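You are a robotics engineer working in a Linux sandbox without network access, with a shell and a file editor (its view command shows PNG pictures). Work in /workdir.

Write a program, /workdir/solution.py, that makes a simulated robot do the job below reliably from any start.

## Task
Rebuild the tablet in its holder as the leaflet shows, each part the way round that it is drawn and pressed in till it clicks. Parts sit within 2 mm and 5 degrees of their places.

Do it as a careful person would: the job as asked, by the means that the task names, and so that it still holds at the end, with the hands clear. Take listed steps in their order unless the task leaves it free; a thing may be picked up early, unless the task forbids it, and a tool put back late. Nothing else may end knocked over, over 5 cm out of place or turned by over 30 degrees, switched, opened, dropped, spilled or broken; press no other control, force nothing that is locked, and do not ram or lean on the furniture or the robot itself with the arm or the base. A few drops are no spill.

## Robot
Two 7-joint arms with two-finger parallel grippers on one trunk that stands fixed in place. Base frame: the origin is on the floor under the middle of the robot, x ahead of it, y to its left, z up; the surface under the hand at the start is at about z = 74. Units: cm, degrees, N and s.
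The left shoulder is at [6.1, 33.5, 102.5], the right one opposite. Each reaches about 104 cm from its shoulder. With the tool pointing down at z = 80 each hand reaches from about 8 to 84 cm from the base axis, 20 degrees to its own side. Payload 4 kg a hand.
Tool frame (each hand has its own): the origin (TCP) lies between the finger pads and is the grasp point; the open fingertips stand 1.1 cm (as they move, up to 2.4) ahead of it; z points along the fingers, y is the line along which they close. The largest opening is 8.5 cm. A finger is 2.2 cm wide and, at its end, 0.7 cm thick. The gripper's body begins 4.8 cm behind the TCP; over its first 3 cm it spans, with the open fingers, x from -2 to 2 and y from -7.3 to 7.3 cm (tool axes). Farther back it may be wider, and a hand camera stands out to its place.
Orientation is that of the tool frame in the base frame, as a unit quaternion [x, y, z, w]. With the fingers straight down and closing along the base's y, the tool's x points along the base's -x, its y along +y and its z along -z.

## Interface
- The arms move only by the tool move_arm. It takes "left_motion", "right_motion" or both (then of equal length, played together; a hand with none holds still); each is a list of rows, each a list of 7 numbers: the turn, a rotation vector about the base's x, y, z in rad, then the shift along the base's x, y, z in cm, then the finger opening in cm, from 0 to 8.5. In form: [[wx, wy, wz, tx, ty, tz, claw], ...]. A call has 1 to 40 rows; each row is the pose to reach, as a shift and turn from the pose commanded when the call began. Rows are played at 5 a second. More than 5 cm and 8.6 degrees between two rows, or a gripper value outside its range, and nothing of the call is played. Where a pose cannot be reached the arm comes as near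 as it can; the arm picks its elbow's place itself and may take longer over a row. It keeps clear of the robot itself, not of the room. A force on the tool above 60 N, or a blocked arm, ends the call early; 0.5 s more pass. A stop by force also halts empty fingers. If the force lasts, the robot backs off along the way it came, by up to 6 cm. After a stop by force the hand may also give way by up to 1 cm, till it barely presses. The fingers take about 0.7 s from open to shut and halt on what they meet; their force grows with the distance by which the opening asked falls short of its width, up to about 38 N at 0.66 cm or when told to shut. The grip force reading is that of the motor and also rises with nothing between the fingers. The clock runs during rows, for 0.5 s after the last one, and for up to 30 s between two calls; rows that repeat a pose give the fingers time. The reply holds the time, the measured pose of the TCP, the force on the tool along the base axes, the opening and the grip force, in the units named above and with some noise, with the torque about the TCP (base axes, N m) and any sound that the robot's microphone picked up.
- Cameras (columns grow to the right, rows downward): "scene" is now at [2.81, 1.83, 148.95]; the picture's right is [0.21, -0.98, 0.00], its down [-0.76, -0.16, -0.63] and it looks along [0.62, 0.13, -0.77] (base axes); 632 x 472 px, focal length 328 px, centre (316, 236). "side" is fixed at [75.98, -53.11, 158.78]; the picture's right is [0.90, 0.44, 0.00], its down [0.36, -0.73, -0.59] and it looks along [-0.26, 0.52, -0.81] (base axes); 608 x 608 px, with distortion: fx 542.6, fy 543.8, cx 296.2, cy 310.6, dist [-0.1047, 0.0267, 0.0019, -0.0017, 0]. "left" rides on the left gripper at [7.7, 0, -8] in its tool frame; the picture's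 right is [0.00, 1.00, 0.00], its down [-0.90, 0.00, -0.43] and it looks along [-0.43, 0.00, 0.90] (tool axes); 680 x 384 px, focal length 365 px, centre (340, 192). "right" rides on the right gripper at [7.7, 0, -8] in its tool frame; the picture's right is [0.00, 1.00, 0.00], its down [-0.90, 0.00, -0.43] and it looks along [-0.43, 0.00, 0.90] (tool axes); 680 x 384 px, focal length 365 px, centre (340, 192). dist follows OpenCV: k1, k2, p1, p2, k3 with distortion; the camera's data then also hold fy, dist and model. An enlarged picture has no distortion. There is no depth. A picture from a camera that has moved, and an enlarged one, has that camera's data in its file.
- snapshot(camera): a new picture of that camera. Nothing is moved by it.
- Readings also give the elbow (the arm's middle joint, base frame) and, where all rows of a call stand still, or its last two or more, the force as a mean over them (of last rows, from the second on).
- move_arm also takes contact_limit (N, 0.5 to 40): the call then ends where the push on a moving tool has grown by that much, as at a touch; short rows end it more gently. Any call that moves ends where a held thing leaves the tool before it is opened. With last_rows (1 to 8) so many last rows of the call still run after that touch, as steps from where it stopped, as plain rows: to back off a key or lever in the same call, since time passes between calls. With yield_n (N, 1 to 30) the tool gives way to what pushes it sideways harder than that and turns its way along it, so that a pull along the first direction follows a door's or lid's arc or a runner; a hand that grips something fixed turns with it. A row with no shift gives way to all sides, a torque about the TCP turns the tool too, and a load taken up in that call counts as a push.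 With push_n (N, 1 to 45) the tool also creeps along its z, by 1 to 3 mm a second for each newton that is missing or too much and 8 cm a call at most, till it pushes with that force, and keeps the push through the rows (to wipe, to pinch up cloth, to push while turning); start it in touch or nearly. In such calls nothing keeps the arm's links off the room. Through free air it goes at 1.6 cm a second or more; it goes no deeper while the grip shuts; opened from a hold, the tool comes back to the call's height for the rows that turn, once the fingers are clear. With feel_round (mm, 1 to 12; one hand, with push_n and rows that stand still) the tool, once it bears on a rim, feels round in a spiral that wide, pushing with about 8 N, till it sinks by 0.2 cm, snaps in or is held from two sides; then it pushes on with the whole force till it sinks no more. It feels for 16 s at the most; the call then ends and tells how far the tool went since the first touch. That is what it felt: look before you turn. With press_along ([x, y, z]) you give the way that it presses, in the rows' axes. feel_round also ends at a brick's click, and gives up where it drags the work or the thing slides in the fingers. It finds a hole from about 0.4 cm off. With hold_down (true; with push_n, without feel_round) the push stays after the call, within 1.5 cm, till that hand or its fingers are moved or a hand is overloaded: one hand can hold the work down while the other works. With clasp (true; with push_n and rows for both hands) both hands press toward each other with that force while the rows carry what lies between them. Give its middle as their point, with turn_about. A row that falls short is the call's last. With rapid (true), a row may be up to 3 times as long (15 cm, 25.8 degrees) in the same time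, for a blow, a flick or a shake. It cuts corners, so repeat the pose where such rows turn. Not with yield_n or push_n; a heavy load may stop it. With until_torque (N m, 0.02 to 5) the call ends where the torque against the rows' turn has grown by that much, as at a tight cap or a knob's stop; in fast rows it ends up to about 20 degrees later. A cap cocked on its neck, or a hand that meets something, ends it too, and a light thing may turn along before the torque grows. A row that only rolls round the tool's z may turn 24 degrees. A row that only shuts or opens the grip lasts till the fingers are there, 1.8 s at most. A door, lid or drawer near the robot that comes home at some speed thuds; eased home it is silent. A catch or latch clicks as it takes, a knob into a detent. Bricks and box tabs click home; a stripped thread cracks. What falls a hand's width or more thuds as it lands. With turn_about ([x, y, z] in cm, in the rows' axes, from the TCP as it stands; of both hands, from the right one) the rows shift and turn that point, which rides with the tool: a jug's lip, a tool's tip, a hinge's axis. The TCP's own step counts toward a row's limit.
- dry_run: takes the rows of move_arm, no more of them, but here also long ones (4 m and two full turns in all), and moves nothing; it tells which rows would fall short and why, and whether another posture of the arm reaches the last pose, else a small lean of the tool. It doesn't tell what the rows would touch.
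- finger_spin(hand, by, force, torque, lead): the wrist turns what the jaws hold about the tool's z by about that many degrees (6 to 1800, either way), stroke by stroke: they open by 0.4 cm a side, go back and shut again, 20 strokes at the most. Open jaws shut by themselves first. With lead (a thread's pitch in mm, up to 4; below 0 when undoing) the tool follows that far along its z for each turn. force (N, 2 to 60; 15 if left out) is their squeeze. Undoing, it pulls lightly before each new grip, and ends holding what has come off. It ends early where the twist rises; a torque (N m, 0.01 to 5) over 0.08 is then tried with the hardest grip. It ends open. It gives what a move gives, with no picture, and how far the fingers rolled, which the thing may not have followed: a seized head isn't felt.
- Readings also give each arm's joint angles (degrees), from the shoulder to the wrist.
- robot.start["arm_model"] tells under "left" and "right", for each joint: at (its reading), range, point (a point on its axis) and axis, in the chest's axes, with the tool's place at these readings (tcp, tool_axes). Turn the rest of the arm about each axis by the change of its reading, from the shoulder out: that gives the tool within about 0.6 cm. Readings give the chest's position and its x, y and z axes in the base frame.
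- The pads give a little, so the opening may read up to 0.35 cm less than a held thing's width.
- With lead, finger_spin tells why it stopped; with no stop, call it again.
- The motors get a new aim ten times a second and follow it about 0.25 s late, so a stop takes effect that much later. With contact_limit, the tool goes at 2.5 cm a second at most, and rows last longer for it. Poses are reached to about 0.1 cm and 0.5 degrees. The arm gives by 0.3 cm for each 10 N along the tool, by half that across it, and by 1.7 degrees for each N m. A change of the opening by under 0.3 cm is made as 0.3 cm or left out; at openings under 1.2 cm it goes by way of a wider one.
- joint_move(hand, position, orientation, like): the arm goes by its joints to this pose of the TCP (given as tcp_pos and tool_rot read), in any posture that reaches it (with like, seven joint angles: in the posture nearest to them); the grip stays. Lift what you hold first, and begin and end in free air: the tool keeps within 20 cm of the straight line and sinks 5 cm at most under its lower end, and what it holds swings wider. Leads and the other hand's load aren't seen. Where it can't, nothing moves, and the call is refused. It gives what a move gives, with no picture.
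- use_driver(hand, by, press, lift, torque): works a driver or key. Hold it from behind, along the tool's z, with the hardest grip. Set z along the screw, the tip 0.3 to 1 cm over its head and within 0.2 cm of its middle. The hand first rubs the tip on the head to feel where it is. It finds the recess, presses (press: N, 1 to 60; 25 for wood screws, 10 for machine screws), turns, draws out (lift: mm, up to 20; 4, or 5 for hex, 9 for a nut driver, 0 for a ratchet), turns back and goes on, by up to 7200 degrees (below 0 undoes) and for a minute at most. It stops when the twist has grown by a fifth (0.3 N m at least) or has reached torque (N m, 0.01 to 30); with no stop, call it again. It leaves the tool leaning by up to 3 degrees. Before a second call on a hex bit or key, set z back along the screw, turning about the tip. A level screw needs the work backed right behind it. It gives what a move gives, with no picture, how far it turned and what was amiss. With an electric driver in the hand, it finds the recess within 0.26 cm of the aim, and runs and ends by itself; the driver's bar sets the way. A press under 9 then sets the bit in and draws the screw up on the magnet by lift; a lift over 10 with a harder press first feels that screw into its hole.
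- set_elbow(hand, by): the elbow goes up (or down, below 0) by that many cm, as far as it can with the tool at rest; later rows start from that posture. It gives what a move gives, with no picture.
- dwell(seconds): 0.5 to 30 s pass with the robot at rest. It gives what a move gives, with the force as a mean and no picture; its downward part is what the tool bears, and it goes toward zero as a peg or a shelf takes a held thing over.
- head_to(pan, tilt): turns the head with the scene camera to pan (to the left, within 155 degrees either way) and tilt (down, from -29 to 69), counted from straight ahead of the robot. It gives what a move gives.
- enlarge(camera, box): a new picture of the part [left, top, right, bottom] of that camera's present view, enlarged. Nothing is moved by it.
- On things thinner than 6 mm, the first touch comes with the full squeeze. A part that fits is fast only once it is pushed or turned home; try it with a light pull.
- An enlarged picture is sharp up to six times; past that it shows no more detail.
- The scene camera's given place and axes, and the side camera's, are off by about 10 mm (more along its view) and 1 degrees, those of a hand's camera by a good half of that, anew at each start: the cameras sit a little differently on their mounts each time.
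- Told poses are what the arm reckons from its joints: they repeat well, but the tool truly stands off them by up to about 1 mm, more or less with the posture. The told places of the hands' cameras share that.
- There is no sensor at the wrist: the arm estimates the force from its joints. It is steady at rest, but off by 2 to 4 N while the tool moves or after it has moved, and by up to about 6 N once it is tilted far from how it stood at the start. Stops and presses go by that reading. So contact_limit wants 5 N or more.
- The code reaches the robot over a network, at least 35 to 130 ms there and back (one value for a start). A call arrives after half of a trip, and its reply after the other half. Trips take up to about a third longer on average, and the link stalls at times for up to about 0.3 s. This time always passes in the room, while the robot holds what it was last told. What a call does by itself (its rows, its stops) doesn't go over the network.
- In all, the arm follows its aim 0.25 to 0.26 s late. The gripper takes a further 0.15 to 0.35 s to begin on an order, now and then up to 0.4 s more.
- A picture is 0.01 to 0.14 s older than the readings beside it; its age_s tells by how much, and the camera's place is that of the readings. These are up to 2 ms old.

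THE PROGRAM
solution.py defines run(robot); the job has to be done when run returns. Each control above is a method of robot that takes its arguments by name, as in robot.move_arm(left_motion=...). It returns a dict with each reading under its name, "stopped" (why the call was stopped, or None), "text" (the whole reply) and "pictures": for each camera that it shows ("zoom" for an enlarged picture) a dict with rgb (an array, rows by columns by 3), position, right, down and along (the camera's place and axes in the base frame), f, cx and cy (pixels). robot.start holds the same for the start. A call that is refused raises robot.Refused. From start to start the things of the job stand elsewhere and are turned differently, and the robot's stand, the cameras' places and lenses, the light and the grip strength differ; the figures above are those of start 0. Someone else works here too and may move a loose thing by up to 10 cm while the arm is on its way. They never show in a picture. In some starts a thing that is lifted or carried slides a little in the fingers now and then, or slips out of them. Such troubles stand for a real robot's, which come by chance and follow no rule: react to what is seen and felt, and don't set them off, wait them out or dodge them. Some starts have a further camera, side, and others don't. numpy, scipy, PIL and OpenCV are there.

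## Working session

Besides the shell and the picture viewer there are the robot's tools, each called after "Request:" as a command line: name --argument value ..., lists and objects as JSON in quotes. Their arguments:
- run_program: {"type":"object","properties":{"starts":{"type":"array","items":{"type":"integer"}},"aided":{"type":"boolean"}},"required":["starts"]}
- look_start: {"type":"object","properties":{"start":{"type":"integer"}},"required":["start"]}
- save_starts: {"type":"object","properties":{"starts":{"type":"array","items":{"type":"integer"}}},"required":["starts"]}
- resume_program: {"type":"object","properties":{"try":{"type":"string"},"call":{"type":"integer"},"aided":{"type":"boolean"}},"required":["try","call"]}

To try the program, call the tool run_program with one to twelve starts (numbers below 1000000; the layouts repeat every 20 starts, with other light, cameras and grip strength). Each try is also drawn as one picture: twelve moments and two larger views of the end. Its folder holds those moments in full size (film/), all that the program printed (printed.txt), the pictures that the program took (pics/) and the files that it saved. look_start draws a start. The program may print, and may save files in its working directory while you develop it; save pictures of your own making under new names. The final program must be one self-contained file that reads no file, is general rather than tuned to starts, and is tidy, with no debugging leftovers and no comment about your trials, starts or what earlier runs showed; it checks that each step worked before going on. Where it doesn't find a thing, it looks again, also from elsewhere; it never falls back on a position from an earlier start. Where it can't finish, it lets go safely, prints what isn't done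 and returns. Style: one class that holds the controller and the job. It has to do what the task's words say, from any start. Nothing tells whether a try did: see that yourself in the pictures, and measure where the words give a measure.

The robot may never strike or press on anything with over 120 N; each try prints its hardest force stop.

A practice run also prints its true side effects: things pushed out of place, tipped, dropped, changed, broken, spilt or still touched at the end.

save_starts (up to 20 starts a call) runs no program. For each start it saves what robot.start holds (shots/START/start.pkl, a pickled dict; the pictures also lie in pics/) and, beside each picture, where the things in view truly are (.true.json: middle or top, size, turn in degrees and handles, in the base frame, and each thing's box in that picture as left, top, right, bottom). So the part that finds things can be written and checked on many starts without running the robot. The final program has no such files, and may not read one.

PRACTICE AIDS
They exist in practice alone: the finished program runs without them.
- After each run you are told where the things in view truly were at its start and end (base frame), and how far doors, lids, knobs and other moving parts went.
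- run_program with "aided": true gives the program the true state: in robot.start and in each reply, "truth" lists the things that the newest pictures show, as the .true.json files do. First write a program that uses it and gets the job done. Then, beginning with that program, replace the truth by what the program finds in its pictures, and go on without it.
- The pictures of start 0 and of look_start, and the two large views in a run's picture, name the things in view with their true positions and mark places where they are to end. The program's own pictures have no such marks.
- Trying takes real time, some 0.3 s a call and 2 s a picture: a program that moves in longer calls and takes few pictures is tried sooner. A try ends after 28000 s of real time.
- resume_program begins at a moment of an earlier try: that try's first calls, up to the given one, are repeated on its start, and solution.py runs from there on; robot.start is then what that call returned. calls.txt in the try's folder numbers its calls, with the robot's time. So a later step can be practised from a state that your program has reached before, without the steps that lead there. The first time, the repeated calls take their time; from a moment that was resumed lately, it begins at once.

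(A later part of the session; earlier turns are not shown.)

```bash
cd /workdir && cat src/c_job.py | sed -n 1,420p
```

```text
# ---------------------------------------------------------------- the robot

DOWN = turn(y=180)
SIDEWAYS = turn(x=-90) @ turn(z=180)  # the fingers point along v and close upright
SHOULDER, WRIST = np.array([6.1, 33.5, 102.5]), 31.0
EASY_REACH, FULL_REACH = 72.0, 73.35   # from the shoulder to the wrist
HOME_JOINTS = [-30, 20, -25, 105, 12, 58, 70]
CORNER = 1.08                          # from a fingertip's middle to its corners
HOVER, CARRY = 4.5, 1.6                # heights for looking and for carrying
CAMERA_OVER, CAMERA_UNDER = 62, -52    # the steepest leans that keep a hand off the table
CLASP = 5.0                            # the opening of hands that carry the cover between them
ATTEMPTS = 24


def tip(width):
    """How far the fingertips stand ahead of the TCP at an opening."""
    return 2.4 - 5.715 + np.sqrt(5.715 ** 2 - ((width - 1.4) / 2) ** 2)


def tips_at(lean, width, offset):
    """A leaning tool pose with the fingertips' lowest corner at the origin's height, `offset` beside it."""
    side = 1 if lean >= 0 else -1
    return shift(side * offset) @ turn(y=lean) @ DOWN @ shift(side * CORNER, 0, -tip(width))


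def lowest(tool, width):
    """The height of the fingertips' lowest point."""
    corners = [(x * CORNER, y * (width / 2 + 0.3), tip(width)) for x in (-1, 1) for y in (-1, 1)]
    return carry_points(tool, corners)[:, 2].min()


def grip_on(thing, axis, flip, lean, low, roll=0):
    """The tool's pose, in a part's frame, for gripping it across an axis, and the part's width there."""
    width, slope = 2 * thing.half["uv".index(axis)], np.tan(np.radians(max(abs(lean), 1)))
    pose = turn(z=flip + 90 * (axis == "u")) @ shift(z=low - width / 2 * np.sin(np.radians(abs(roll)))) @ turn(x=roll)
    return pose @ tips_at(lean, width, min(CORNER, 0.15 * (1 / slope - slope))), width


def row_for(aim, pose, claw):
    """The row of move_arm that leads from the pose last commanded to another one."""
    return [*Rotation.from_matrix((pose @ inverse(aim))[:3, :3]).as_rotvec().tolist(),
            *(pose[:3, 3] - aim[:3, 3]).tolist(), float(np.clip(claw, 0, 8.5))]


def cost_of(*plans):
    return sum(np.inf if plan is None else plan.cost for plan in plans)


class Setback(Exception):
    """A step went wrong; it may be tried again."""


class Impasse(Setback):
    """A step went wrong, and trying on would do harm."""


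class Rebuild:
    """The controller of both arms, and the job."""

    def __init__(self, robot):
        self.robot, self.reply = robot, robot.dwell(seconds=0.5)
        self.hands = [self.new_hand("left", 1), self.new_hand("right", -1)]
        self.poses = {}        # the tablet, and the parts that are in it
        self.loose = {thing.name: [] for thing in KINDS}  # where the other parts were seen lying
        self.holder = None     # the tablet's pose at the start
        self.done = []         # the steps that are finished
        self.clicks = 0        # parts heard to click in, less those heard to pop out
        self.work = self.new_work()

    @staticmethod
    def new_work():
        """What is known about the step in hand."""
        return Record(last_seen=None,      # where its part was lost sight of
                      before=None,         # the table as it looked before that part was touched
                      astray=np.zeros(3),  # where the part lay when it was last found again
                      tries=0,             # how often it has been found there
                      stuck=False,         # whether drawing it into its place has failed
                      jolted=False,        # whether a grip may have lifted the tablet
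                      popped=False,        # whether any part has popped out
                      doubted=False)       # whether it has clicked but was then not seen in its place

    def new_hand(self, name, side):
        hand = Record(name=name, side=side, shoulder=SHOULDER * [1, side, 1], claw=8.5, eye=np.eye(4),
                      holder=None, floor=76.0, parked=False, held=None)
        hand.aim, hand.plain = self.tool(hand), self.robot.snapshot(camera=name)["pictures"][name]
        hand.mount = inverse(hand.aim) @ self.told_camera(hand.plain)
        return hand

    # ------------------------------------------------------------ moving

    def tool(self, hand):
        pose = shift(*self.reply[hand.name + "_tcp_pos"])
        pose[:3, :3] = Rotation.from_quat(self.reply[hand.name + "_tool_rot"]).as_matrix()
        return pose

    def width(self, hand):
        return self.reply[hand.name + "_grip_width"]

    def force(self, hand):
        return np.array(self.reply[hand.name + "_force"])

    def holds(self, hand):
        return self.reply[hand.name + "_grip_force"] > 4 and self.width(hand) > hand.claw + 0.1

    @staticmethod
    def posture(hand, pose):
        """A tool pose as position, swing from straight down and spin, and the spin as the wrist has it."""
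        axis = np.cross([0, 0, -1], pose[:3, 2])
        swing = axis * np.degrees(np.arccos(np.clip(-pose[2, 2], -1, 1))) / max(norm(axis), 1e-9)
        arm = pose[:3, 3] - WRIST * pose[:3, 2] - hand.shoulder
        bearing = np.degrees(np.arctan2(arm[1], arm[0]))
        wrist = (hand.side * (yaw_of(turn(*-swing) @ pose @ DOWN) - bearing) + 25) % 360 - 25
        return np.r_[pose[:3, 3], swing, bearing + hand.side * wrist], wrist

    @staticmethod
    def stretch(hand, pose):
        return norm(pose[:3, 3] - WRIST * pose[:3, 2] - hand.shoulder)

    def reaches(self, hand, pose, reach=EASY_REACH):
        return self.stretch(hand, pose) <= reach and 5 <= self.posture(hand, pose)[1] <= 305

    def listen(self, reply):
        for line in reply["text"].splitlines():
            if line.startswith("heard"):
                self.clicks += line.count("snap") - line.count("pop")
                self.work.popped |= "pop" in line
        return reply

    def play(self, hand, rows, other_rows=None, **options):
        """Plays (pose, opening) rows, also the other hand's if given. The pose last commanded is kept in hand.aim."""
        tracks = [(each, rows if each is hand else other_rows) for each in self.hands if each is hand or other_rows]
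        for first in range(0, len(rows), 40):
            motions = {each.name + "_motion": [row_for(each.aim, *row) for row in track[first:first + 40]]
                       for each, track in tracks}
            self.reply = self.listen(self.robot.move_arm(**motions, **options))
            failed = self.reply["stopped"] or "short" in self.reply["text"]
            for each, track in tracks:
                (each.aim, each.claw), each.parked = track[first:first + 40][-1], False
                miss = to_vector(inverse(each.aim) @ self.tool(each))
                failed = failed or (norm(miss[:3]) > 1 or norm(miss[3:]) > 3) and norm(self.force(each)) < 4
            if failed:
                for each, _ in tracks:
                    each.aim = self.tool(each)
                raise Setback(f"the {hand.name} arm stopped: {self.reply['stopped'] or 'out of reach'}")

    def path(self, hand, start, *targets, pace=4.0, claw=None):
        """Rows that lead straight from a pose through the targets."""
        rows, here = [], self.posture(hand, start)[0]
        for target in targets:
            way = self.posture(hand, target)[0] - here
            count = int(max(norm(way[:3]) / pace, np.hypot(norm(way[3:6]), way[6]) / 7.5)) + 1
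            for k in range(1, count + 1):
                at = here + way * k / count
                rows.append((from_vector(at[:6]) @ turn(z=at[6]) @ DOWN, hand.claw if claw is None else claw))
            here = here + way
        return rows

    def move(self, hand, *targets, pace=4.0, claw=None, rest=1, **options):
        rows = self.path(hand, hand.aim, *targets, pace=pace, claw=claw)
        self.play(hand, rows + rows[-1:] * rest, **options)

    def feel(self, hand, target, limit=7):
        """Moves gently to a pose or till the hand meets something. Gives whether it got there."""
        with suppress(Setback):
            self.move(hand, target, pace=0.35, contact_limit=limit)
            return True
        return False

    def travel(self, hand, target, claw=None):
        """Takes an empty hand to a pose: up first, across, then down."""
        for other in self.hands:
            if other is not hand and other.held is None:
                self.park(other)
        if np.allclose(hand.aim, target, atol=0.003) and claw in (None, hand.claw):
            return
        safe = hand.floor + HOVER + 2
        up, down = ([shift(z=safe - pose[2, 3]) @ pose] if pose[2, 3] < safe - 1 else [] for pose in (hand.aim, target))
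        rows = self.path(hand, hand.aim, *up) + self.path(hand, *(up or [hand.aim]), *down, target, claw=claw)
        self.play(hand, rows + rows[-1:])

    def lift(self, hand):
        """Raises an empty hand from what it touches, gently at first; a stop on the way does not end that."""
        start = shift(z=max(0, self.tool(hand)[2, 3] - hand.aim[2, 3])) @ hand.aim
        for _ in range(3):
            with suppress(Setback):
                rows = self.path(hand, hand.aim, shift(z=0.8) @ start, pace=0.4)
                rows += self.path(hand, shift(z=0.8) @ start, shift(z=HOVER) @ start)
                return self.play(hand, rows + rows[-1:])

    def park(self, hand):
        """Takes a hand up and aside, into a posture with room for its wrist either way."""
        if hand.parked:
            return
        home = shift(40, 44 * hand.side, 102) @ turn(z=90 * hand.side) @ DOWN
        if hand.aim[2, 3] < 96:
            aside = shift(48, 28 * hand.side, 100) @ shift(*-hand.aim[:3, 3]) @ hand.aim
            with suppress(Setback):
                self.move(hand, shift(z=3) @ hand.aim, home if hand.aim[2, 2] < -0.8 else aside)
        self.reply = self.listen(self.robot.joint_move(
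            hand=hand.name, position=home[:3, 3].tolist(), like=HOME_JOINTS,
            orientation=Rotation.from_matrix(home[:3, :3]).as_quat().tolist()))
        hand.aim, hand.parked = home, True

    def leaned(self, hand, pose, pivot, least=0):
        """The pose, tipped about a point towards the shoulder just so far that the arm reaches it."""
        away = np.r_[pivot[:2] - hand.shoulder[:2], 0]
        axis = np.cross(away, [0, 0, 1]) / norm(away)
        for angle in range(least, 62, 2):
            tipped = shift(*pivot) @ turn(*axis * angle) @ shift(*-pivot) @ pose
            if self.reaches(hand, tipped):
                return tipped
        raise Setback("a place is out of reach")

    def nearer_hand(self, place):
        return min(self.hands, key=lambda hand: norm(place - hand.shoulder))

    # ------------------------------------------------------------ looking

    @staticmethod
    def told_camera(picture):
        pose = shift(*picture["position"])
        axes = np.array([picture["right"], picture["down"], picture["along"]]).T
        pose[:3, :3] = Rotation.from_matrix(axes).as_matrix()
        return pose

    def look(self, hand, thing=None, pose=None, margin=0.6):
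        """A picture from a hand's camera, enlarged on a thing if one is given, with the fingers masked."""
        if thing is None:
            picture = self.listen(self.robot.snapshot(camera=hand.name))["pictures"][hand.name]
        else:
            plain = hand.plain
            size = np.array(plain["rgb"].shape[1::-1], float)
            whole = Record(pose=self.tool(hand) @ hand.mount @ hand.eye, f=plain["f"], centre=size / 2)
            pixels = np.clip(project(whole, carry_points(pose, corners_of(thing, margin))), 0, size)
            half = size / 2 * np.clip(max(np.ptp(pixels, axis=0) / size), 1 / 6, 1)
            middle = np.clip((pixels.min(0) + pixels.max(0)) / 2, half, size - half)
            frame = np.r_[middle - half, middle + half].tolist()
            picture = self.listen(self.robot.enlarge(camera=hand.name, box=frame))["pictures"]["zoom"]
        tool = self.told_camera(picture) @ inverse(hand.mount)
        tool[:3, 3] = self.reply[hand.name + "_tcp_pos"]
        view = Record(rgb=np.asarray(picture["rgb"], np.float32), tool=tool, pose=tool @ hand.mount @ hand.eye,
                      f=picture["f"], centre=np.array([picture["cx"], picture["cy"]]))
        view.clear = np.pad(np.ones(np.subtract(view.rgb.shape[:2], 8), np.float32), 4)
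        gap = max(self.width(hand), 0) / 2
        for side in (-1, 1):
            hide(view, tool, [(x * wide, side * y, tip(2 * gap) + 0.1 - back) for x in (-1, 1)
                              for back, wide, thick in ((0, 1.2, 0.9), (3.7, 1.3, 1.7), (7.0, 1.5, 3.0))
                              for y in (gap - 0.05, gap + thick)])
        return view

    def above(self, hand, place, distance, spin=180, lean=0):
        """A tool pose with the camera over a place."""
        camera = hand.mount @ hand.eye
        pose = (shift(*place) @ turn(z=hand.side * spin) @ DOWN
                @ shift(*-camera[:3, 3] + distance * np.array([0.25, 0, -0.97])))
        return self.leaned(hand, pose, place, lean)

    def beside(self, hand, over):
        """A second stand for a camera, a little way from a tool pose."""
        ways = [np.r_[(over[:3, :3] @ way)[:2], 0] for way in ((-6, 0, 0), (1, -6, 0), (1, 6, 0))]
        return min((shift(*way) @ over for way in ways if norm(way) > 4),
                   key=lambda stand: abs(self.stretch(hand, stand) - 50))

    def view_from_above(self, hand, place, distance, spin=180, lean=0):
        """Brings a hand's camera over a place, and takes a picture."""
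        self.travel(hand, self.above(hand, place, distance, spin, lean), claw=8.5)
        return self.look(hand)

    # ------------------------------------------------------------ the tablet and the cameras

    def find_tablet(self):
        for place in np.array([(60, 6, 76), (60, 24, 76), (60, -16, 76), (46, 4, 76)], float):
            view = self.view_from_above(self.nearer_hand(place), place, 36)
            score, pose = search([view], TABLET.shapes, place, 22)[0]
            if score > 0.4:
                self.poses[TABLET.name] = pose
                return
        raise Setback("the tablet is not to be seen")

    def calibrate(self, hand):
        """Finds how a hand's camera really sits, from views of the empty tablet and a touch of its floor."""
        sightings, tablet = [], self.poses[TABLET.name]
        for spin, lean in ((180, 0), (250, 0), (180, 24), (100, 0), (30, 0)):
            view = self.view_from_above(hand, tablet[:3, 3], 22, spin, lean)
            guess = search([view], TABLET.shapes, tablet[:3, 3], 4)[0][1]
            pose, match = best_of(fit([view], TABLET.edges, at_height(view, guess, height), 0.5, [1, 1, 1, 1, 1, 2])
                                  for height in guess[2, 3] + np.arange(-2, 2.1, 0.5))
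            if match > 0.5:
                sightings.append((view.tool @ hand.mount, inverse(view.pose) @ pose))
                tablet = self.solve_eye(hand, sightings, tablet)
        if len(sightings) < 3:
            raise Setback("the tablet's marks are not to be seen")
        touch = self.pressing_pose(hand, tablet @ shift(-3.1 * hand.side, -2.5), 0.5)
        self.travel(hand, shift(z=1) @ touch, claw=0.5)
        self.move(hand, shift(z=-0.6) @ touch, pace=0.25)
        felt = tablet[2, 3] + self.tool(hand)[2, 3] - touch[2, 3]
        if felt - tablet[2, 3] < -0.45:
            felt = None
        self.move(hand, shift(z=HOVER) @ touch)
        self.poses[TABLET.name] = self.holder = hand.holder = self.solve_eye(hand, sightings, tablet, felt)
        hand.floor = self.holder[2, 3]

    @staticmethod
    def solve_eye(hand, sightings, tablet, floor=None):
        def misfit(values):
            eye, pose = from_vector(values[:6]), shift(*values[6:9]) @ turn(z=values[9])
            errors = [to_vector(inverse(pose) @ told @ eye @ seen) / [0.04, 0.04, 0.05, 0.2, 0.2, 0.07]
                      for told, seen in sightings]
            return np.r_[np.ravel(errors), values[:6], 0 if floor is None else (values[8] - floor) / 0.01]

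        values = least_squares(misfit, np.r_[to_vector(hand.eye), tablet[:3, 3], yaw_of(tablet)], loss="soft_l1").x
        hand.eye = from_vector(values[:6])
        return shift(*values[6:9]) @ turn(z=values[9])

    def refresh(self, hand, base, thing=None, pose=None):
        """Notes where a base is, as this hand sees it in its present posture, past a part at a pose."""
        edges, known = base.edges, self.poses[base.name]
        if base is BOARD:  # the shields hide too much of it
            inside = inverse(self.poses[TABLET.name]) @ known
            self.poses[base.name] = self.refresh(hand, TABLET, thing, pose) @ inside
            return self.poses[base.name]
        for other, into, seat in self.done:
            if into is base:
                edges = edges[outside(other.shapes[0], edges[:, :2] - seat[:2, 3]) > 0.1]
        view = self.look(hand, base, known)
        if thing is not None:
            hide(view, pose, corners_of(thing, 0.15))
        known = levelled(known, hand.floor + (CLOSED[2, 3] if base is COVER else 0))
        seen, match = best_of(fit([view], edges, known, reach, [0.3, 0.3, 0.04, 0, 0, 0.3]) for reach in (0.25, 0.8))
        if match < 0.6 and base is TABLET:  # a grip may have lifted it onto the holder's rim
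            shifted = [fit([view], edges, known @ shift(u, v), 0.8, [0.5, 0.5, 0.1, 0, 0, 2])
                       for u in (-1, 0, 1) for v in (-1, 0, 1)]
            seen, match = best_of([(seen, match)] + [entry for entry in shifted if entry[1] > 0.72])
        if match > 0.5:
            self.poses[base.name] = seen
        return self.poses[base.name]

    # ------------------------------------------------------------ finding parts

    def missing(self, thing):
        needed = sum(step[0] is thing for step in STEPS[len(self.done):])
        return needed - len(self.loose[thing.name])

    def as_drawn(self, thing, pose):
        """Of the poses in which a part looks the same, the first from the way it is drawn."""
        turned, slack = yaw_of(pose) - yaw_of(self.poses[TABLET.name]), min(thing.span, 90) / 2
        return pose @ turn(z=(turned + slack) % thing.span - slack - turned)

    def in_tablet(self, place, margin=0.0):
        return covers(TABLET, self.poses[TABLET.name], place, margin)

    def loose_near(self, place, margin):
        """The loose parts that are known to lie within a margin of a place, with their poses."""
        return [(thing, pose) for thing in KINDS for pose in self.loose[thing.name]
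                if covers(thing, pose, place, margin)]

    def occupied(self, place):
        return self.in_tablet(place, 0.5) or bool(self.loose_near(place, 0.1))

    def shows_other(self, view, place):
        """Whether another loose part, perhaps shifted a little, is what a picture shows at a place."""
        for other, known in self.loose_near(place, 2):
            guess = search([view], other.shapes, known[:3, 3], 2, other.span)[0][1]
            pose, match = fit([view], other.edges, guess, 0.4, [1, 1, 0, 0, 0, 5])
            if match > 0.75 and covers(other, pose, place, 0.1):
                return True
        return False

    def survey(self, place, things):
        """Looks round a place for things, and notes where they lie."""
        hand = self.nearer_hand(np.r_[place[:2], 76])
        place = np.r_[place[:2], hand.floor + (STAND if things == [COVER] else PEDESTAL)]
        wide = self.view_from_above(hand, place, 36 if things[0].half.max() > 3 else 32)
        for thing in things:
            for score, guess in search([wide], thing.shapes, place, 18, thing.span)[:4]:
                if score < 0.15 or not self.missing(thing):
                    break
                if self.occupied(guess[:3, 3]):
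                    continue
                view = self.look(hand, thing, guess, 1.0)
                fits = [fit([view], thing.edges, at_height(view, guess, height), 0.8, [1, 1, 0.1, 0, 0, 8])
                        for height in (place[2], hand.floor + (MAT + TABLE) / 2 - thing.foot)]
                pose, match = max(fits, key=lambda entry: entry[1] + 0.12 * (entry is fits[0]))
                if match > thing.likeness:
                    self.loose[thing.name].append(self.as_drawn(thing, pose))

    def survey_table(self):
        tablet = self.poses[TABLET.name]
        things = [thing for thing in KINDS if thing is not COVER]
        for place, large in (((27, -1, 0), False), ((-27, 2, 0), True)):
            self.survey(carry_points(tablet, place), [t for t in things if (t.half.max() > 3) == large])
        turns = [yaw_of(pose) for thing in (SPEAKER, CHARGER, SOCKET) for pose in self.loose[thing.name]]
        if turns:  # the motor shows no way round, so it is taken to lie as its neighbours do
            self.loose[MOTOR.name] = [shift(*pose[:3, 3]) @ turn(z=np.median(turns)) for pose in self.loose[MOTOR.name]]

    def find(self, thing):
        """Where a part of this kind lies face up; looks for it if that is not known."""
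        side = -1 if thing.half.max() > 3 else 1
        places = [(28, 20), (34, 10), (28, 30)] if thing is COVER else []
        places += [(side * u, v) for u, v in ((27, -1), (34, 7), (34, -10), (18, -12), (18, 4), (0, -4), (0, -18),
                                              (46, -4), (-22, -4))]
        for u, v in places:
            if self.loose[thing.name]:
                break
            self.survey(carry_points(self.poses[TABLET.name], (u, v, 0)), [thing])
        if not self.loose[thing.name]:
            raise Setback("it is not to be seen")
        self.work.last_seen = self.loose[thing.name][-1][:3, 3]
        return self.loose[thing.name].pop()

    def overview(self, start, end):
        """Takes a picture of the way from one place to another, to tell later what has changed there."""
        hand = self.nearer_hand(start)
        middle = np.r_[(start + end)[:2] / 2 - (3, 0), hand.floor]
        middle[0] = max(middle[0], start[0] - 6.5, end[0] - 6.5)  # the picture ends 12 cm beyond this place
        self.park(hand)  # coming from there, the arm casts the same shadow each time
        self.work.before = Record(hand=hand, middle=middle, start=start, view=self.view_from_above(hand, middle, 42))
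```

```bash
cd /workdir && cat src/c_job.py | sed -n 420,780p
```

```text
    def trace(self, thing):
        """Finds a part that has gone astray by what has changed on the table. Gives how it lies, and its pose."""
        work, before = self.work, self.work.before
        self.park(before.hand)
        view = self.view_from_above(before.hand, before.middle, 42)
        patches = changes(before.view, view, before.middle[2] - 0.5)
        for patch in patches:
            patch.share = patch.area / np.prod(2 * thing.half)
            patch.vacated = norm((patch.place - before.start)[:2]) < 1
            patch.place = at_height(view, shift(*patch.place), self.ground(patch.place))[:3, 3]
            patch.doubt = (norm(patch.place - work.last_seen) + 20 * (patch.vacated or patch.share > 5)
                           + 40 * max(0, 0.5 - patch.share))
        patches = sorted((patch for patch in patches if patch.share > 0.04), key=lambda patch: patch.doubt)
        spots = [(patch.doubt, patch.place, max(0.9, patch.radius - thing.half.max())) for patch in patches[:3]]
        spots.append((20, np.r_[work.last_seen[:2], self.ground(work.last_seen)], 3.0))
        for _, place, radius in sorted(spots, key=lambda spot: spot[0]):
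            found = self.recognise(thing, place, radius + 0.4 * norm(thing.half), view)
            if found is not None:
                work.last_seen = found[1][:3, 3]
                return found
        self.survey(work.last_seen, [thing])
        for patch in patches[:1]:
            if self.missing(thing) and patch.share > 0.15 and not patch.vacated and self.count_try(patch.place) < 5:
                self.drag(shift(*patch.place), np.full(2, thing.half.min()), work.tries)
                raise Setback("it lies so that it cannot be made out")
        return thing, self.find(thing)

    def ground(self, place):
        """About the height at which a part would lie at a place."""
        return (0.2 if self.in_tablet(place) else TABLE + 0.4) + self.holder[2, 3]

    def recognise(self, thing, place, radius, overview):
        """Looks round a place for a part that may lie any way up. Gives how it lies and its pose, or None."""
        hand, views, found = self.nearer_hand(place), [], [(1.15, None)]
        over = self.above(hand, place, 26, lean=12)
        for stand in (over, self.beside(hand, over)):
            self.travel(hand, stand, claw=8.5)
            views.append(self.look(hand, thing, shift(*place), radius + 0.5 * norm(thing.half)))
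        if thing is COVER:
            pose, match = locate_cover(views, place, radius)
            LOGREC(thing, thing, 0, match, 0, 0, pose)
            return (thing, pose) if match > 0.7 else None
        heights = hand.floor + np.arange(TABLE - 0.15, 2 if self.in_tablet(place, 2) else 0, 0.4)
        for lie, score, guess in candidates(views[0], thing, place, radius):
            pose, match = locate(views, lie, guess, heights)
            face = carry_points(pose, floor_grid(lie.half, 8) + [0, 0, lie.height])
            middle, new = face.mean((0, 1)), sample(overview.changed, project(overview, face)).mean() > 0.3
            by_stand = norm((middle - self.work.before.start)[:2])
            marks = markings(views, thing, pose) if lie is thing else 0
            if lie is thing:
                shows = score > 0.4 and marks > 0.45
            else:
                clear_back = lie.height == thing.height and new and score > 0.6 and match > 1
                empty_stand = abs(middle[2] - hand.floor - PEDESTAL) < 0.3 and (by_stand < 0.8 or not new)
                shows = (clear_back or stands_out(views[0], lie, pose)) and not empty_stand
            ground = hand.floor + (0 if self.in_tablet(middle, -0.4) else MAT if by_stand < 2.2 else TABLE)
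            possible = (shows and match > 0.68 and ground - 0.4 < pose[2, 3] + lie.foot < heights[-1] + 0.25
                        and (new or not self.occupied(middle)) and not self.shows_other(views[0], middle))
            LOGREC(thing, lie, score, match, new, possible, pose)
            if possible:
                merit = score + match + 0.4 * marks - 0.1 * (tilt_of(guess) > 1)
                found.append((merit, (lie, self.as_drawn(lie, pose))))
        return max(found, key=lambda entry: entry[0])[1]

    def sight(self, hand, thing, pose, margin=1.0, depth=0.0):
        """Looks at a part that should lie near a pose, within `depth` of its height. Gives picture, pose and match."""
        view = self.look(hand, thing, pose, margin)
        spread = [1, 1, 0.15, 0.7, 0.4, 3] if thing is COVER else [1, 1, depth, 0, 0, 10]
        fits = [fit_upright(view, thing, pose, 0.8 * margin, spread)]
        if fits[0][1] < thing.likeness:
            radius = margin + 1 + 0.3 * thing.half.max()
            view = self.look(hand, thing, pose, radius + 0.5)
            for _, guess in search([view], thing.shapes, pose[:3, 3], radius, thing.span)[:3]:
                turned = (yaw_of(guess) - yaw_of(pose) + thing.span / 2) % thing.span - thing.span / 2
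                guess = levelled(shift(*guess[:3, 3]) @ turn(z=yaw_of(pose) + turned))
                fits.append(fit_upright(view, thing, guess, 0.4, spread))
                if abs(turned) < 50:
                    break
        seen, match = best_of(fits)
        if match < 0.75 * thing.likeness:
            raise Setback("it does not lie where it should")
        if abs(yaw_of(inverse(pose) @ seen)) > 55 or turned_round(view, thing, seen, match):
            raise Setback("it lies the wrong way round")
        return view, seen, match

    def measure(self, hand, thing, pose, over):
        """A lying part's exact pose, from two pictures; the hand ends `over` it."""
        views, rays = [], []
        for stand in (self.beside(hand, over), over):
            self.travel(hand, stand)
            view, pose, _ = self.sight(hand, thing, pose, depth=0.3)
            views.append(view)
            rays.append((pose[:3, 3] - view.pose[:3, 3], view.pose[:3, 3]))
        (first, start), (second, end) = rays
        pose[:3, 3] = end + np.linalg.lstsq(np.c_[second, -first], start - end, rcond=None)[0][0] * second
        pose, match = fit(views, thing.edges, pose, 0.15, [0.3, 0.3, 0.3, 0, 0, 2])
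        if match < 0.6 or not TABLE - 0.3 < pose[2, 3] + thing.foot - hand.floor < 2:
            raise Setback("it does not lie flat where it was seen")
        for height in hand.floor + np.array([PEDESTAL, MAT, TABLE]):
            if abs(pose[2, 3] - height) < 0.15:
                pose = at_height(views[-1], pose, (pose[2, 3] + height) / 2)
        return pose

    def free_spot(self, hand):
        """A bare spot of the table before the tablet that both hands reach."""
        spots = [self.poses[TABLET.name] @ shift(u, v, TABLE) for u in (-4, 0, 4) for v in (-12, -16)]
        view, costs = self.view_from_above(hand, spots[2][:3, 3], 28), []
        for spot in spots:
            colours = sample(softened(view, spot[:3, 3], 0.2), project(view, carry_points(spot, floor_grid((3, 3), 3))))
            far = max(self.stretch(each, shift(z=HOVER + 2.5) @ spot @ DOWN) for each in self.hands)
            costs.append(abs(colours - np.median(colours, axis=(0, 1))).max() + 10 * max(0, abs(far - 66) - 4))
        return spots[np.argmin(costs)]

    # ------------------------------------------------------------ handling parts

    def plan(self, thing, pose, goal, steepest, axes, aside=np.eye(4)):
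        """The hand and grip that take a part from its pose to the goal with the least lean, or None."""
        plans = []
        low = thing.low if abs(pose[2, 3] - self.holder[2, 3] - PEDESTAL) < 0.4 else min(-0.06, thing.low + 0.2)
        for hand, axis, flip, lean, roll in itertools.product(
                self.hands, axes, (0, 180), range(-steepest, steepest + 1, 2), (0, -3, 3, -6, 6)):
            grip, width = grip_on(thing, axis, flip, lean, low - 0.003 * abs(lean), roll)
            ends = [shift(z=HOVER) @ end @ aside @ grip for end in (pose, goal)]
            stretch = max(self.stretch(hand, end) for end in ends)
            if stretch <= FULL_REACH and all(self.reaches(hand, end, FULL_REACH) for end in ends):
                wrists = [self.posture(hand, end)[1] for end in ends]
                cost = (max(lean, -2 * lean) + 8 * abs(roll) + 2 * hand.parked + 8 * max(0, stretch - EASY_REACH)
                        + 0.02 * abs(wrists[0] - wrists[1]) + 0.01 * abs(wrists[0] - 180)
                        + 0.03 * max(0, 30 - min(wrists), max(wrists) - 270))
                plans.append(Record(cost=cost, hand=hand, grip=aside @ grip, width=width))
        return min(plans, key=lambda plan: plan.cost, default=None)

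    def approach(self, pose, plan):
        """Takes the open hand to where it will come at a part from."""
        if plan is None:
            raise Setback("it is out of reach")
        over = shift(z=HOVER) @ pose @ plan.grip
        if over[2, 2] > -0.7:
            over = shift(z=2.5) @ pose @ plan.grip @ shift(z=-HOVER)
        self.travel(plan.hand, over, claw=min(8.5, plan.width + 0.8))
        return over

    def grasp(self, thing, pose, plan, slack):
        """Feels down beside a part whose size is known to within `slack`, grips it and lifts it, and it alone."""
        hand, target = plan.hand, pose @ plan.grip
        self.feel(hand, target, 9)
        short, opening = self.tool(hand)[2, 3] - target[2, 3], hand.claw
        if short > thing.height + slack - 0.37:
            raise Setback("there is no room for the fingers")
        self.work.jolted |= self.in_tablet(pose[:3, 3])
        for height in max(0, short - 0.15), short + 0.27:  # the second is clear of the pockets' rims
            self.move(hand, shift(z=height) @ target, claw=plan.width - slack - 0.05, rest=3)
            if not self.holds(hand) or abs(self.width(hand) - plan.width) > slack:
                break
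            before = self.look(hand)
            hand.held = inverse(before.tool) @ pose
            self.move(hand, shift(z=short + 0.9) @ target, pace=0.45)
            if not comes_along(before, self.look(hand), thing, pose, lambda places: self.in_tablet(places, -0.4)):
                return
            self.move(hand, shift(z=height) @ target, pace=0.3)
            self.move(hand, hand.aim, claw=opening, rest=3)
            hand.held = None
        raise Setback("the grip missed it")

    def pick(self, thing, pose, plan):
        """Measures a lying part, grips it, lifts it and notes how it sits in the fingers."""
        over, hand = self.approach(pose, plan), plan.hand
        pose = self.measure(hand, thing, pose, over)
        lifted = shift(z=max(1.2, hand.floor + CARRY - pose[2, 3])) @ pose @ plan.grip
        self.move(hand, lifted, rest=0)
        self.grasp(thing, pose, plan, 0.25)
        hand.held = hand.held @ turn(z=-yaw_of(plan.grip @ hand.held))
        if not self.look_at_held(hand, thing):
            raise Setback("the grip missed it")
        self.move(hand, lifted, pace=0.7, rest=0)

    def look_at_held(self, hand, thing):
        """Checks that a part is still held, and notes how. Gives whether it could be seen."""
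        if not self.holds(hand):
            raise Setback("it slipped out of the fingers")
        view = self.look(hand, thing, self.tool(hand) @ hand.held)
        pose, match = best_of(fit_upright(view, thing, view.tool @ hand.held, reach, [0.2, 0.2, 0, 0, 0, 0.1])
                              for reach in (0.4, 1.0))
        if match > 0.5:
            hand.held = inverse(view.tool) @ pose
        return match > 0.5

    def set_down(self, hand, thing, goal, base=None):
        """Carries a held part over the goal, lowers it and lets go. With a base the goal is a place in that."""
        place = goal if base is None else self.poses[base.name] @ goal
        height = max(hand.floor, place[2, 3]) + CARRY
        self.move(hand, *[levelled(end, height) @ inverse(hand.held) for end in (hand.aim @ hand.held, place)],
                  pace=3.0, rest=2)
        self.look_at_held(hand, thing)
        ground = place[2, 3] + 0.03
        if base is not None:
            place = self.refresh(hand, base, thing, self.tool(hand) @ hand.held) @ goal
            ground = self.poses[base.name][2, 3] + thing.clear
        target = place @ inverse(hand.held)
        target = shift(z=max(0, ground - lowest(target, self.width(hand)))) @ target
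        self.move(hand, shift(z=0.5) @ target, pace=0.5, contact_limit=10)
        self.move(hand, target, pace=0.15)
        self.release(hand)
        return place

    def release(self, hand, opening=0.3):
        """Opens the fingers a little and lifts them."""
        if hand.held is not None:
            self.work.last_seen, hand.held = (hand.aim @ hand.held)[:3, 3], None
        with suppress(Setback):
            self.move(hand, hand.aim, claw=min(8.5, self.width(hand) + opening), rest=3)
        self.lift(hand)

    def bring(self, thing, pose, base, seat):
        """Lays a part in its place, by way of the table if no one grip suits both ends. Gives the hand."""
        goal, axes = shift(z=DETENT) @ seat, thing.across
        place = self.poses[base.name] @ goal
        plan = self.plan(thing, pose, place, 16, axes)
        if cost_of(plan) > (99 if thing is BOARD else 20):
            spot = self.free_spot(self.nearer_hand(pose[:3, 3]))
            relays = [(self.plan(thing, pose, rest, 30, axes), self.plan(thing, rest, place, 30, axes), rest)
                      for rest in (spot @ turn(z=yaw) for yaw in (0, 70, -70))]
            first, second, rest = min(relays, key=lambda relay: cost_of(*relay[:2]))
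            if cost_of(first, second) + 10 < cost_of(plan):
                self.pick(thing, pose, first)
                pose, plan = self.set_down(first.hand, thing, rest), second
        self.pick(thing, pose, plan)
        self.set_down(plan.hand, thing, goal, base)
        return plan.hand

    # ------------------------------------------------------------ parts that have gone astray

    def count_try(self, place):
        """How often the part has been found at this place before."""
        work = self.work
        work.tries = work.tries + 1 if norm((place - work.astray)[:2]) < 0.8 else 0
        work.astray = place
        return work.tries

    def drag(self, top, half, choice):
        """Moves a part towards open ground: drawn by its top or swept along, the best way or one that is next best."""
        tablet, place = self.poses[TABLET.name], top[:3, 3]
        u, v, _ = carry_points(inverse(tablet), place)
        homeward = tablet[:2, :2] @ ((3.1 * np.sign(u) - u, -1.5 - v) if self.in_tablet(place) else (-u, -14 - v))
        lure = 0.04 * homeward / norm(homeward) + 0.5 * top[:2, 2]

        def cost(way):
            stations = [shift(*far * way) @ levelled(top) for far in (1.3, 2.6)]
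            return np.mean([clutter(self.work.before.view, station, half + 0.5) for station in stations]) - lure @ way

        way = sorted((turn(z=angle)[:2, 0] for angle in range(0, 360, 45)), key=cost)[2 * choice % 7]
        hand, spot = self.nearer_hand(place), shift(*place) @ turn(z=yaw_of(tablet))
        flat = tilt_of(self.pressing_pose(hand, spot) @ DOWN) < 1  # flat fingertips may overhang the part
        ahead, sink = 0.7 if flat else min(0.6, 0.7 * half.min()), 0
        if choice % 2 and not self.in_tablet(place) and half.max() < 3:
            ahead, sink = -half.max() - 1.3, 0.3
        self.draw(hand, shift(*ahead * way, -sink) @ spot, shift(*(2.6 - min(0, ahead)) * way), 0, 0.5)

    def grips_by_room(self, lie, lying):
        """The ways to grip a part, as axis and shift from its middle; those with most room for the fingers first."""
        (block, pose), grips = block_round(lie, lying), []
        for (axis, across), side in itertools.product(zip("uv", np.eye(2)), (0, -1, 1)):
            along = across[::-1]
            aside = shift(*side * along * max(0.75, 0.6 * block.half @ along))
            fingers = [pose @ aside @ shift(*way * across * (block.half + 0.65)) for way in (-1, 1)]
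            cost = max(clutter(self.work.before.view, finger, 0.55 * across + 1.1 * along) for finger in fingers)
            cost += max(0, abs(across @ pose[:2, :2].T @ lying[:2, 2]) - 0.35)  # what it leans on is in the way
            if block.half @ across < 3.9:
                grips.append((cost + 0.03 * abs(side) + 0.03 * (axis not in lie.across), axis, aside))
        return [grip[1:] for grip in sorted(grips, key=lambda grip: grip[0])]

    def clear_away(self, block, pose, axis, aside, rests):
        """Takes whatever fills a block to one of some poses on open ground. Gives that pose."""
        plan, rest = min(((self.plan(block, pose, rest, 30, axis, aside), rest) for rest in rests),
                         key=lambda entry: cost_of(entry[0]))
        over, hand = self.approach(pose, plan), plan.hand
        self.grasp(block, pose, plan, 0.55)
        self.move(hand, shift(z=-2) @ over, pace=0.5)
        return self.set_down(hand, block, rest)

    def turning_spot(self, spot, across):
        """The hand that can lean far over at a spot, its heading there, and how a part has to lie for it."""
        hand = max(self.hands, key=lambda each: norm(spot[:3, 3] - each.shoulder))
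        for angle in (25, 15, 5, -5):
            heading = shift(*spot[:3, 3]) @ turn(z=-angle * hand.side)
            if self.stretch(hand, heading @ turn(z=180) @ tips_at(CAMERA_OVER, 2, 0)) > 38:
                break
        return hand, heading, heading @ turn(z=-90 * (across == "u"))

    def turn_over(self, hand, thing, lie, pose, heading):
        """Grips a part that stands on an edge or lies face down, leans the hand far over and lets it topple."""
        across = lie.across[0]
        first, last = (0, CAMERA_OVER) if lie.height > thing.height else (CAMERA_OVER, CAMERA_UNDER)
        grip, width = grip_on(lie, across, 180, first, -0.08)
        to_end = max(0, lie.half["vu".index(across)] - 0.9) * grip[:2, 2]
        self.pick(lie, pose, Record(hand=hand, grip=shift(*-to_end) @ grip, width=width))
        target = heading @ turn(z=180 * (last > 0)) @ tips_at(last, self.width(hand), 0)
        foot = carry_points(target @ hand.held, corners_of(lie, 0))[:, 2].min()
        target = shift(z=0.1 + max(0, heading[2, 3] - foot)) @ target
        height = max(hand.floor + 5, target[2, 3] + 3)
        self.move(hand, *[shift(z=height - end[2, 3]) @ end for end in (hand.aim, target)], pace=3.0)
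        self.feel(hand, target)
        self.release(hand, 1.2)

    def fetch(self, thing, lie, pose, base, seat):
        """Lays a part that has gone astray in its place; tries another way each time. Gives the hand."""
        rounds, tries = divmod(self.count_try(pose[:3, 3]), 3)
        block, upright = block_round(lie, pose)
        grips = self.grips_by_room(lie, pose)
        if tries == 2 or not grips:
            self.drag(pose @ shift(z=lie.height), block.half, rounds)
            raise Setback("it had to be drawn clear")
        axis, aside = grips[(2 * rounds + tries) % len(grips)]
        if lie is not thing:
            hand, heading, rest = self.turning_spot(self.free_spot(self.nearer_hand(pose[:3, 3])), lie.across[0])
            self.clear_away(block, upright, axis, aside, [rest, rest @ turn(z=180)])
            self.turn_over(hand, thing, lie, rest, heading)
            self.work.tries = -1
            raise Setback("it had to be turned over")
        self.work.stuck = False
        if tilt_of(pose) > 6 or aside[:2, 3].any() or axis not in thing.across:
            if thing is BOARD:  # it is too thin to be taken up again from the table
                place = self.poses[base.name] @ seat
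                self.clear_away(block, upright, axis, aside, [place @ shift(z=0.4), place @ shift(0, -5, 0.3)])
                raise Setback("it had to be laid on the tablet")
            spot = self.free_spot(self.nearer_hand(pose[:3, 3]))
            pose = self.clear_away(block, upright, axis, aside, [spot @ turn(z=yaw) for yaw in (0, 70, -70)])
        return self.bring(thing, levelled(pose), base, seat)

    # ------------------------------------------------------------ pressing

    def pressing_pose(self, hand, spot, claw=0.0):
        """The pose in which a hand's fingertips touch a spot; spread ones stand side by side along u."""
        wrist = self.posture(hand, hand.aim)[1]
        poses = [(max(lean, -2 * lean) + 0.02 * abs(self.posture(hand, pose)[1] - wrist), pose)
                 for lean in range(-12, 41, 2) for spin in ((90, 270) if claw > 1 else (0, 90, 180, 270))
                 for pose in [spot @ turn(z=spin) @ tips_at(lean, claw, CORNER if lean == 0 else 0)]
                 if self.reaches(hand, shift(z=HOVER) @ pose)]
        if not poses:
            raise Setback("a place is out of reach")
        return min(poses, key=lambda entry: entry[0])[1]

    @staticmethod
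    def dive(hand, depth):
        """The shift that presses straight down: the arm's give would else push outward."""
        inward = hand.shoulder[:2] - hand.aim[:2, 3]
        return shift(*0.2 * depth * inward / norm(inward), -depth)

    def draw(self, hand, spot, way, claw, depth):
        """Sets the fingertips on what lies at a spot, presses as far as `depth` and draws that along."""
        touch = self.pressing_pose(hand, spot, claw)
        self.travel(hand, shift(z=HOVER) @ touch, claw=claw)
        if not self.feel(hand, self.dive(hand, 0.35) @ touch, 8):
            depth += 0.25
        if depth > 0.35:
            self.move(hand, self.dive(hand, depth - 0.35) @ hand.aim, pace=0.3)
        with suppress(Setback):
            self.move(hand, way @ hand.aim, pace=0.12 + 0.05 * norm(to_vector(inverse(touch) @ way @ touch)[:3]),
                      rest=2, contact_limit=14)
        self.lift(hand)
```

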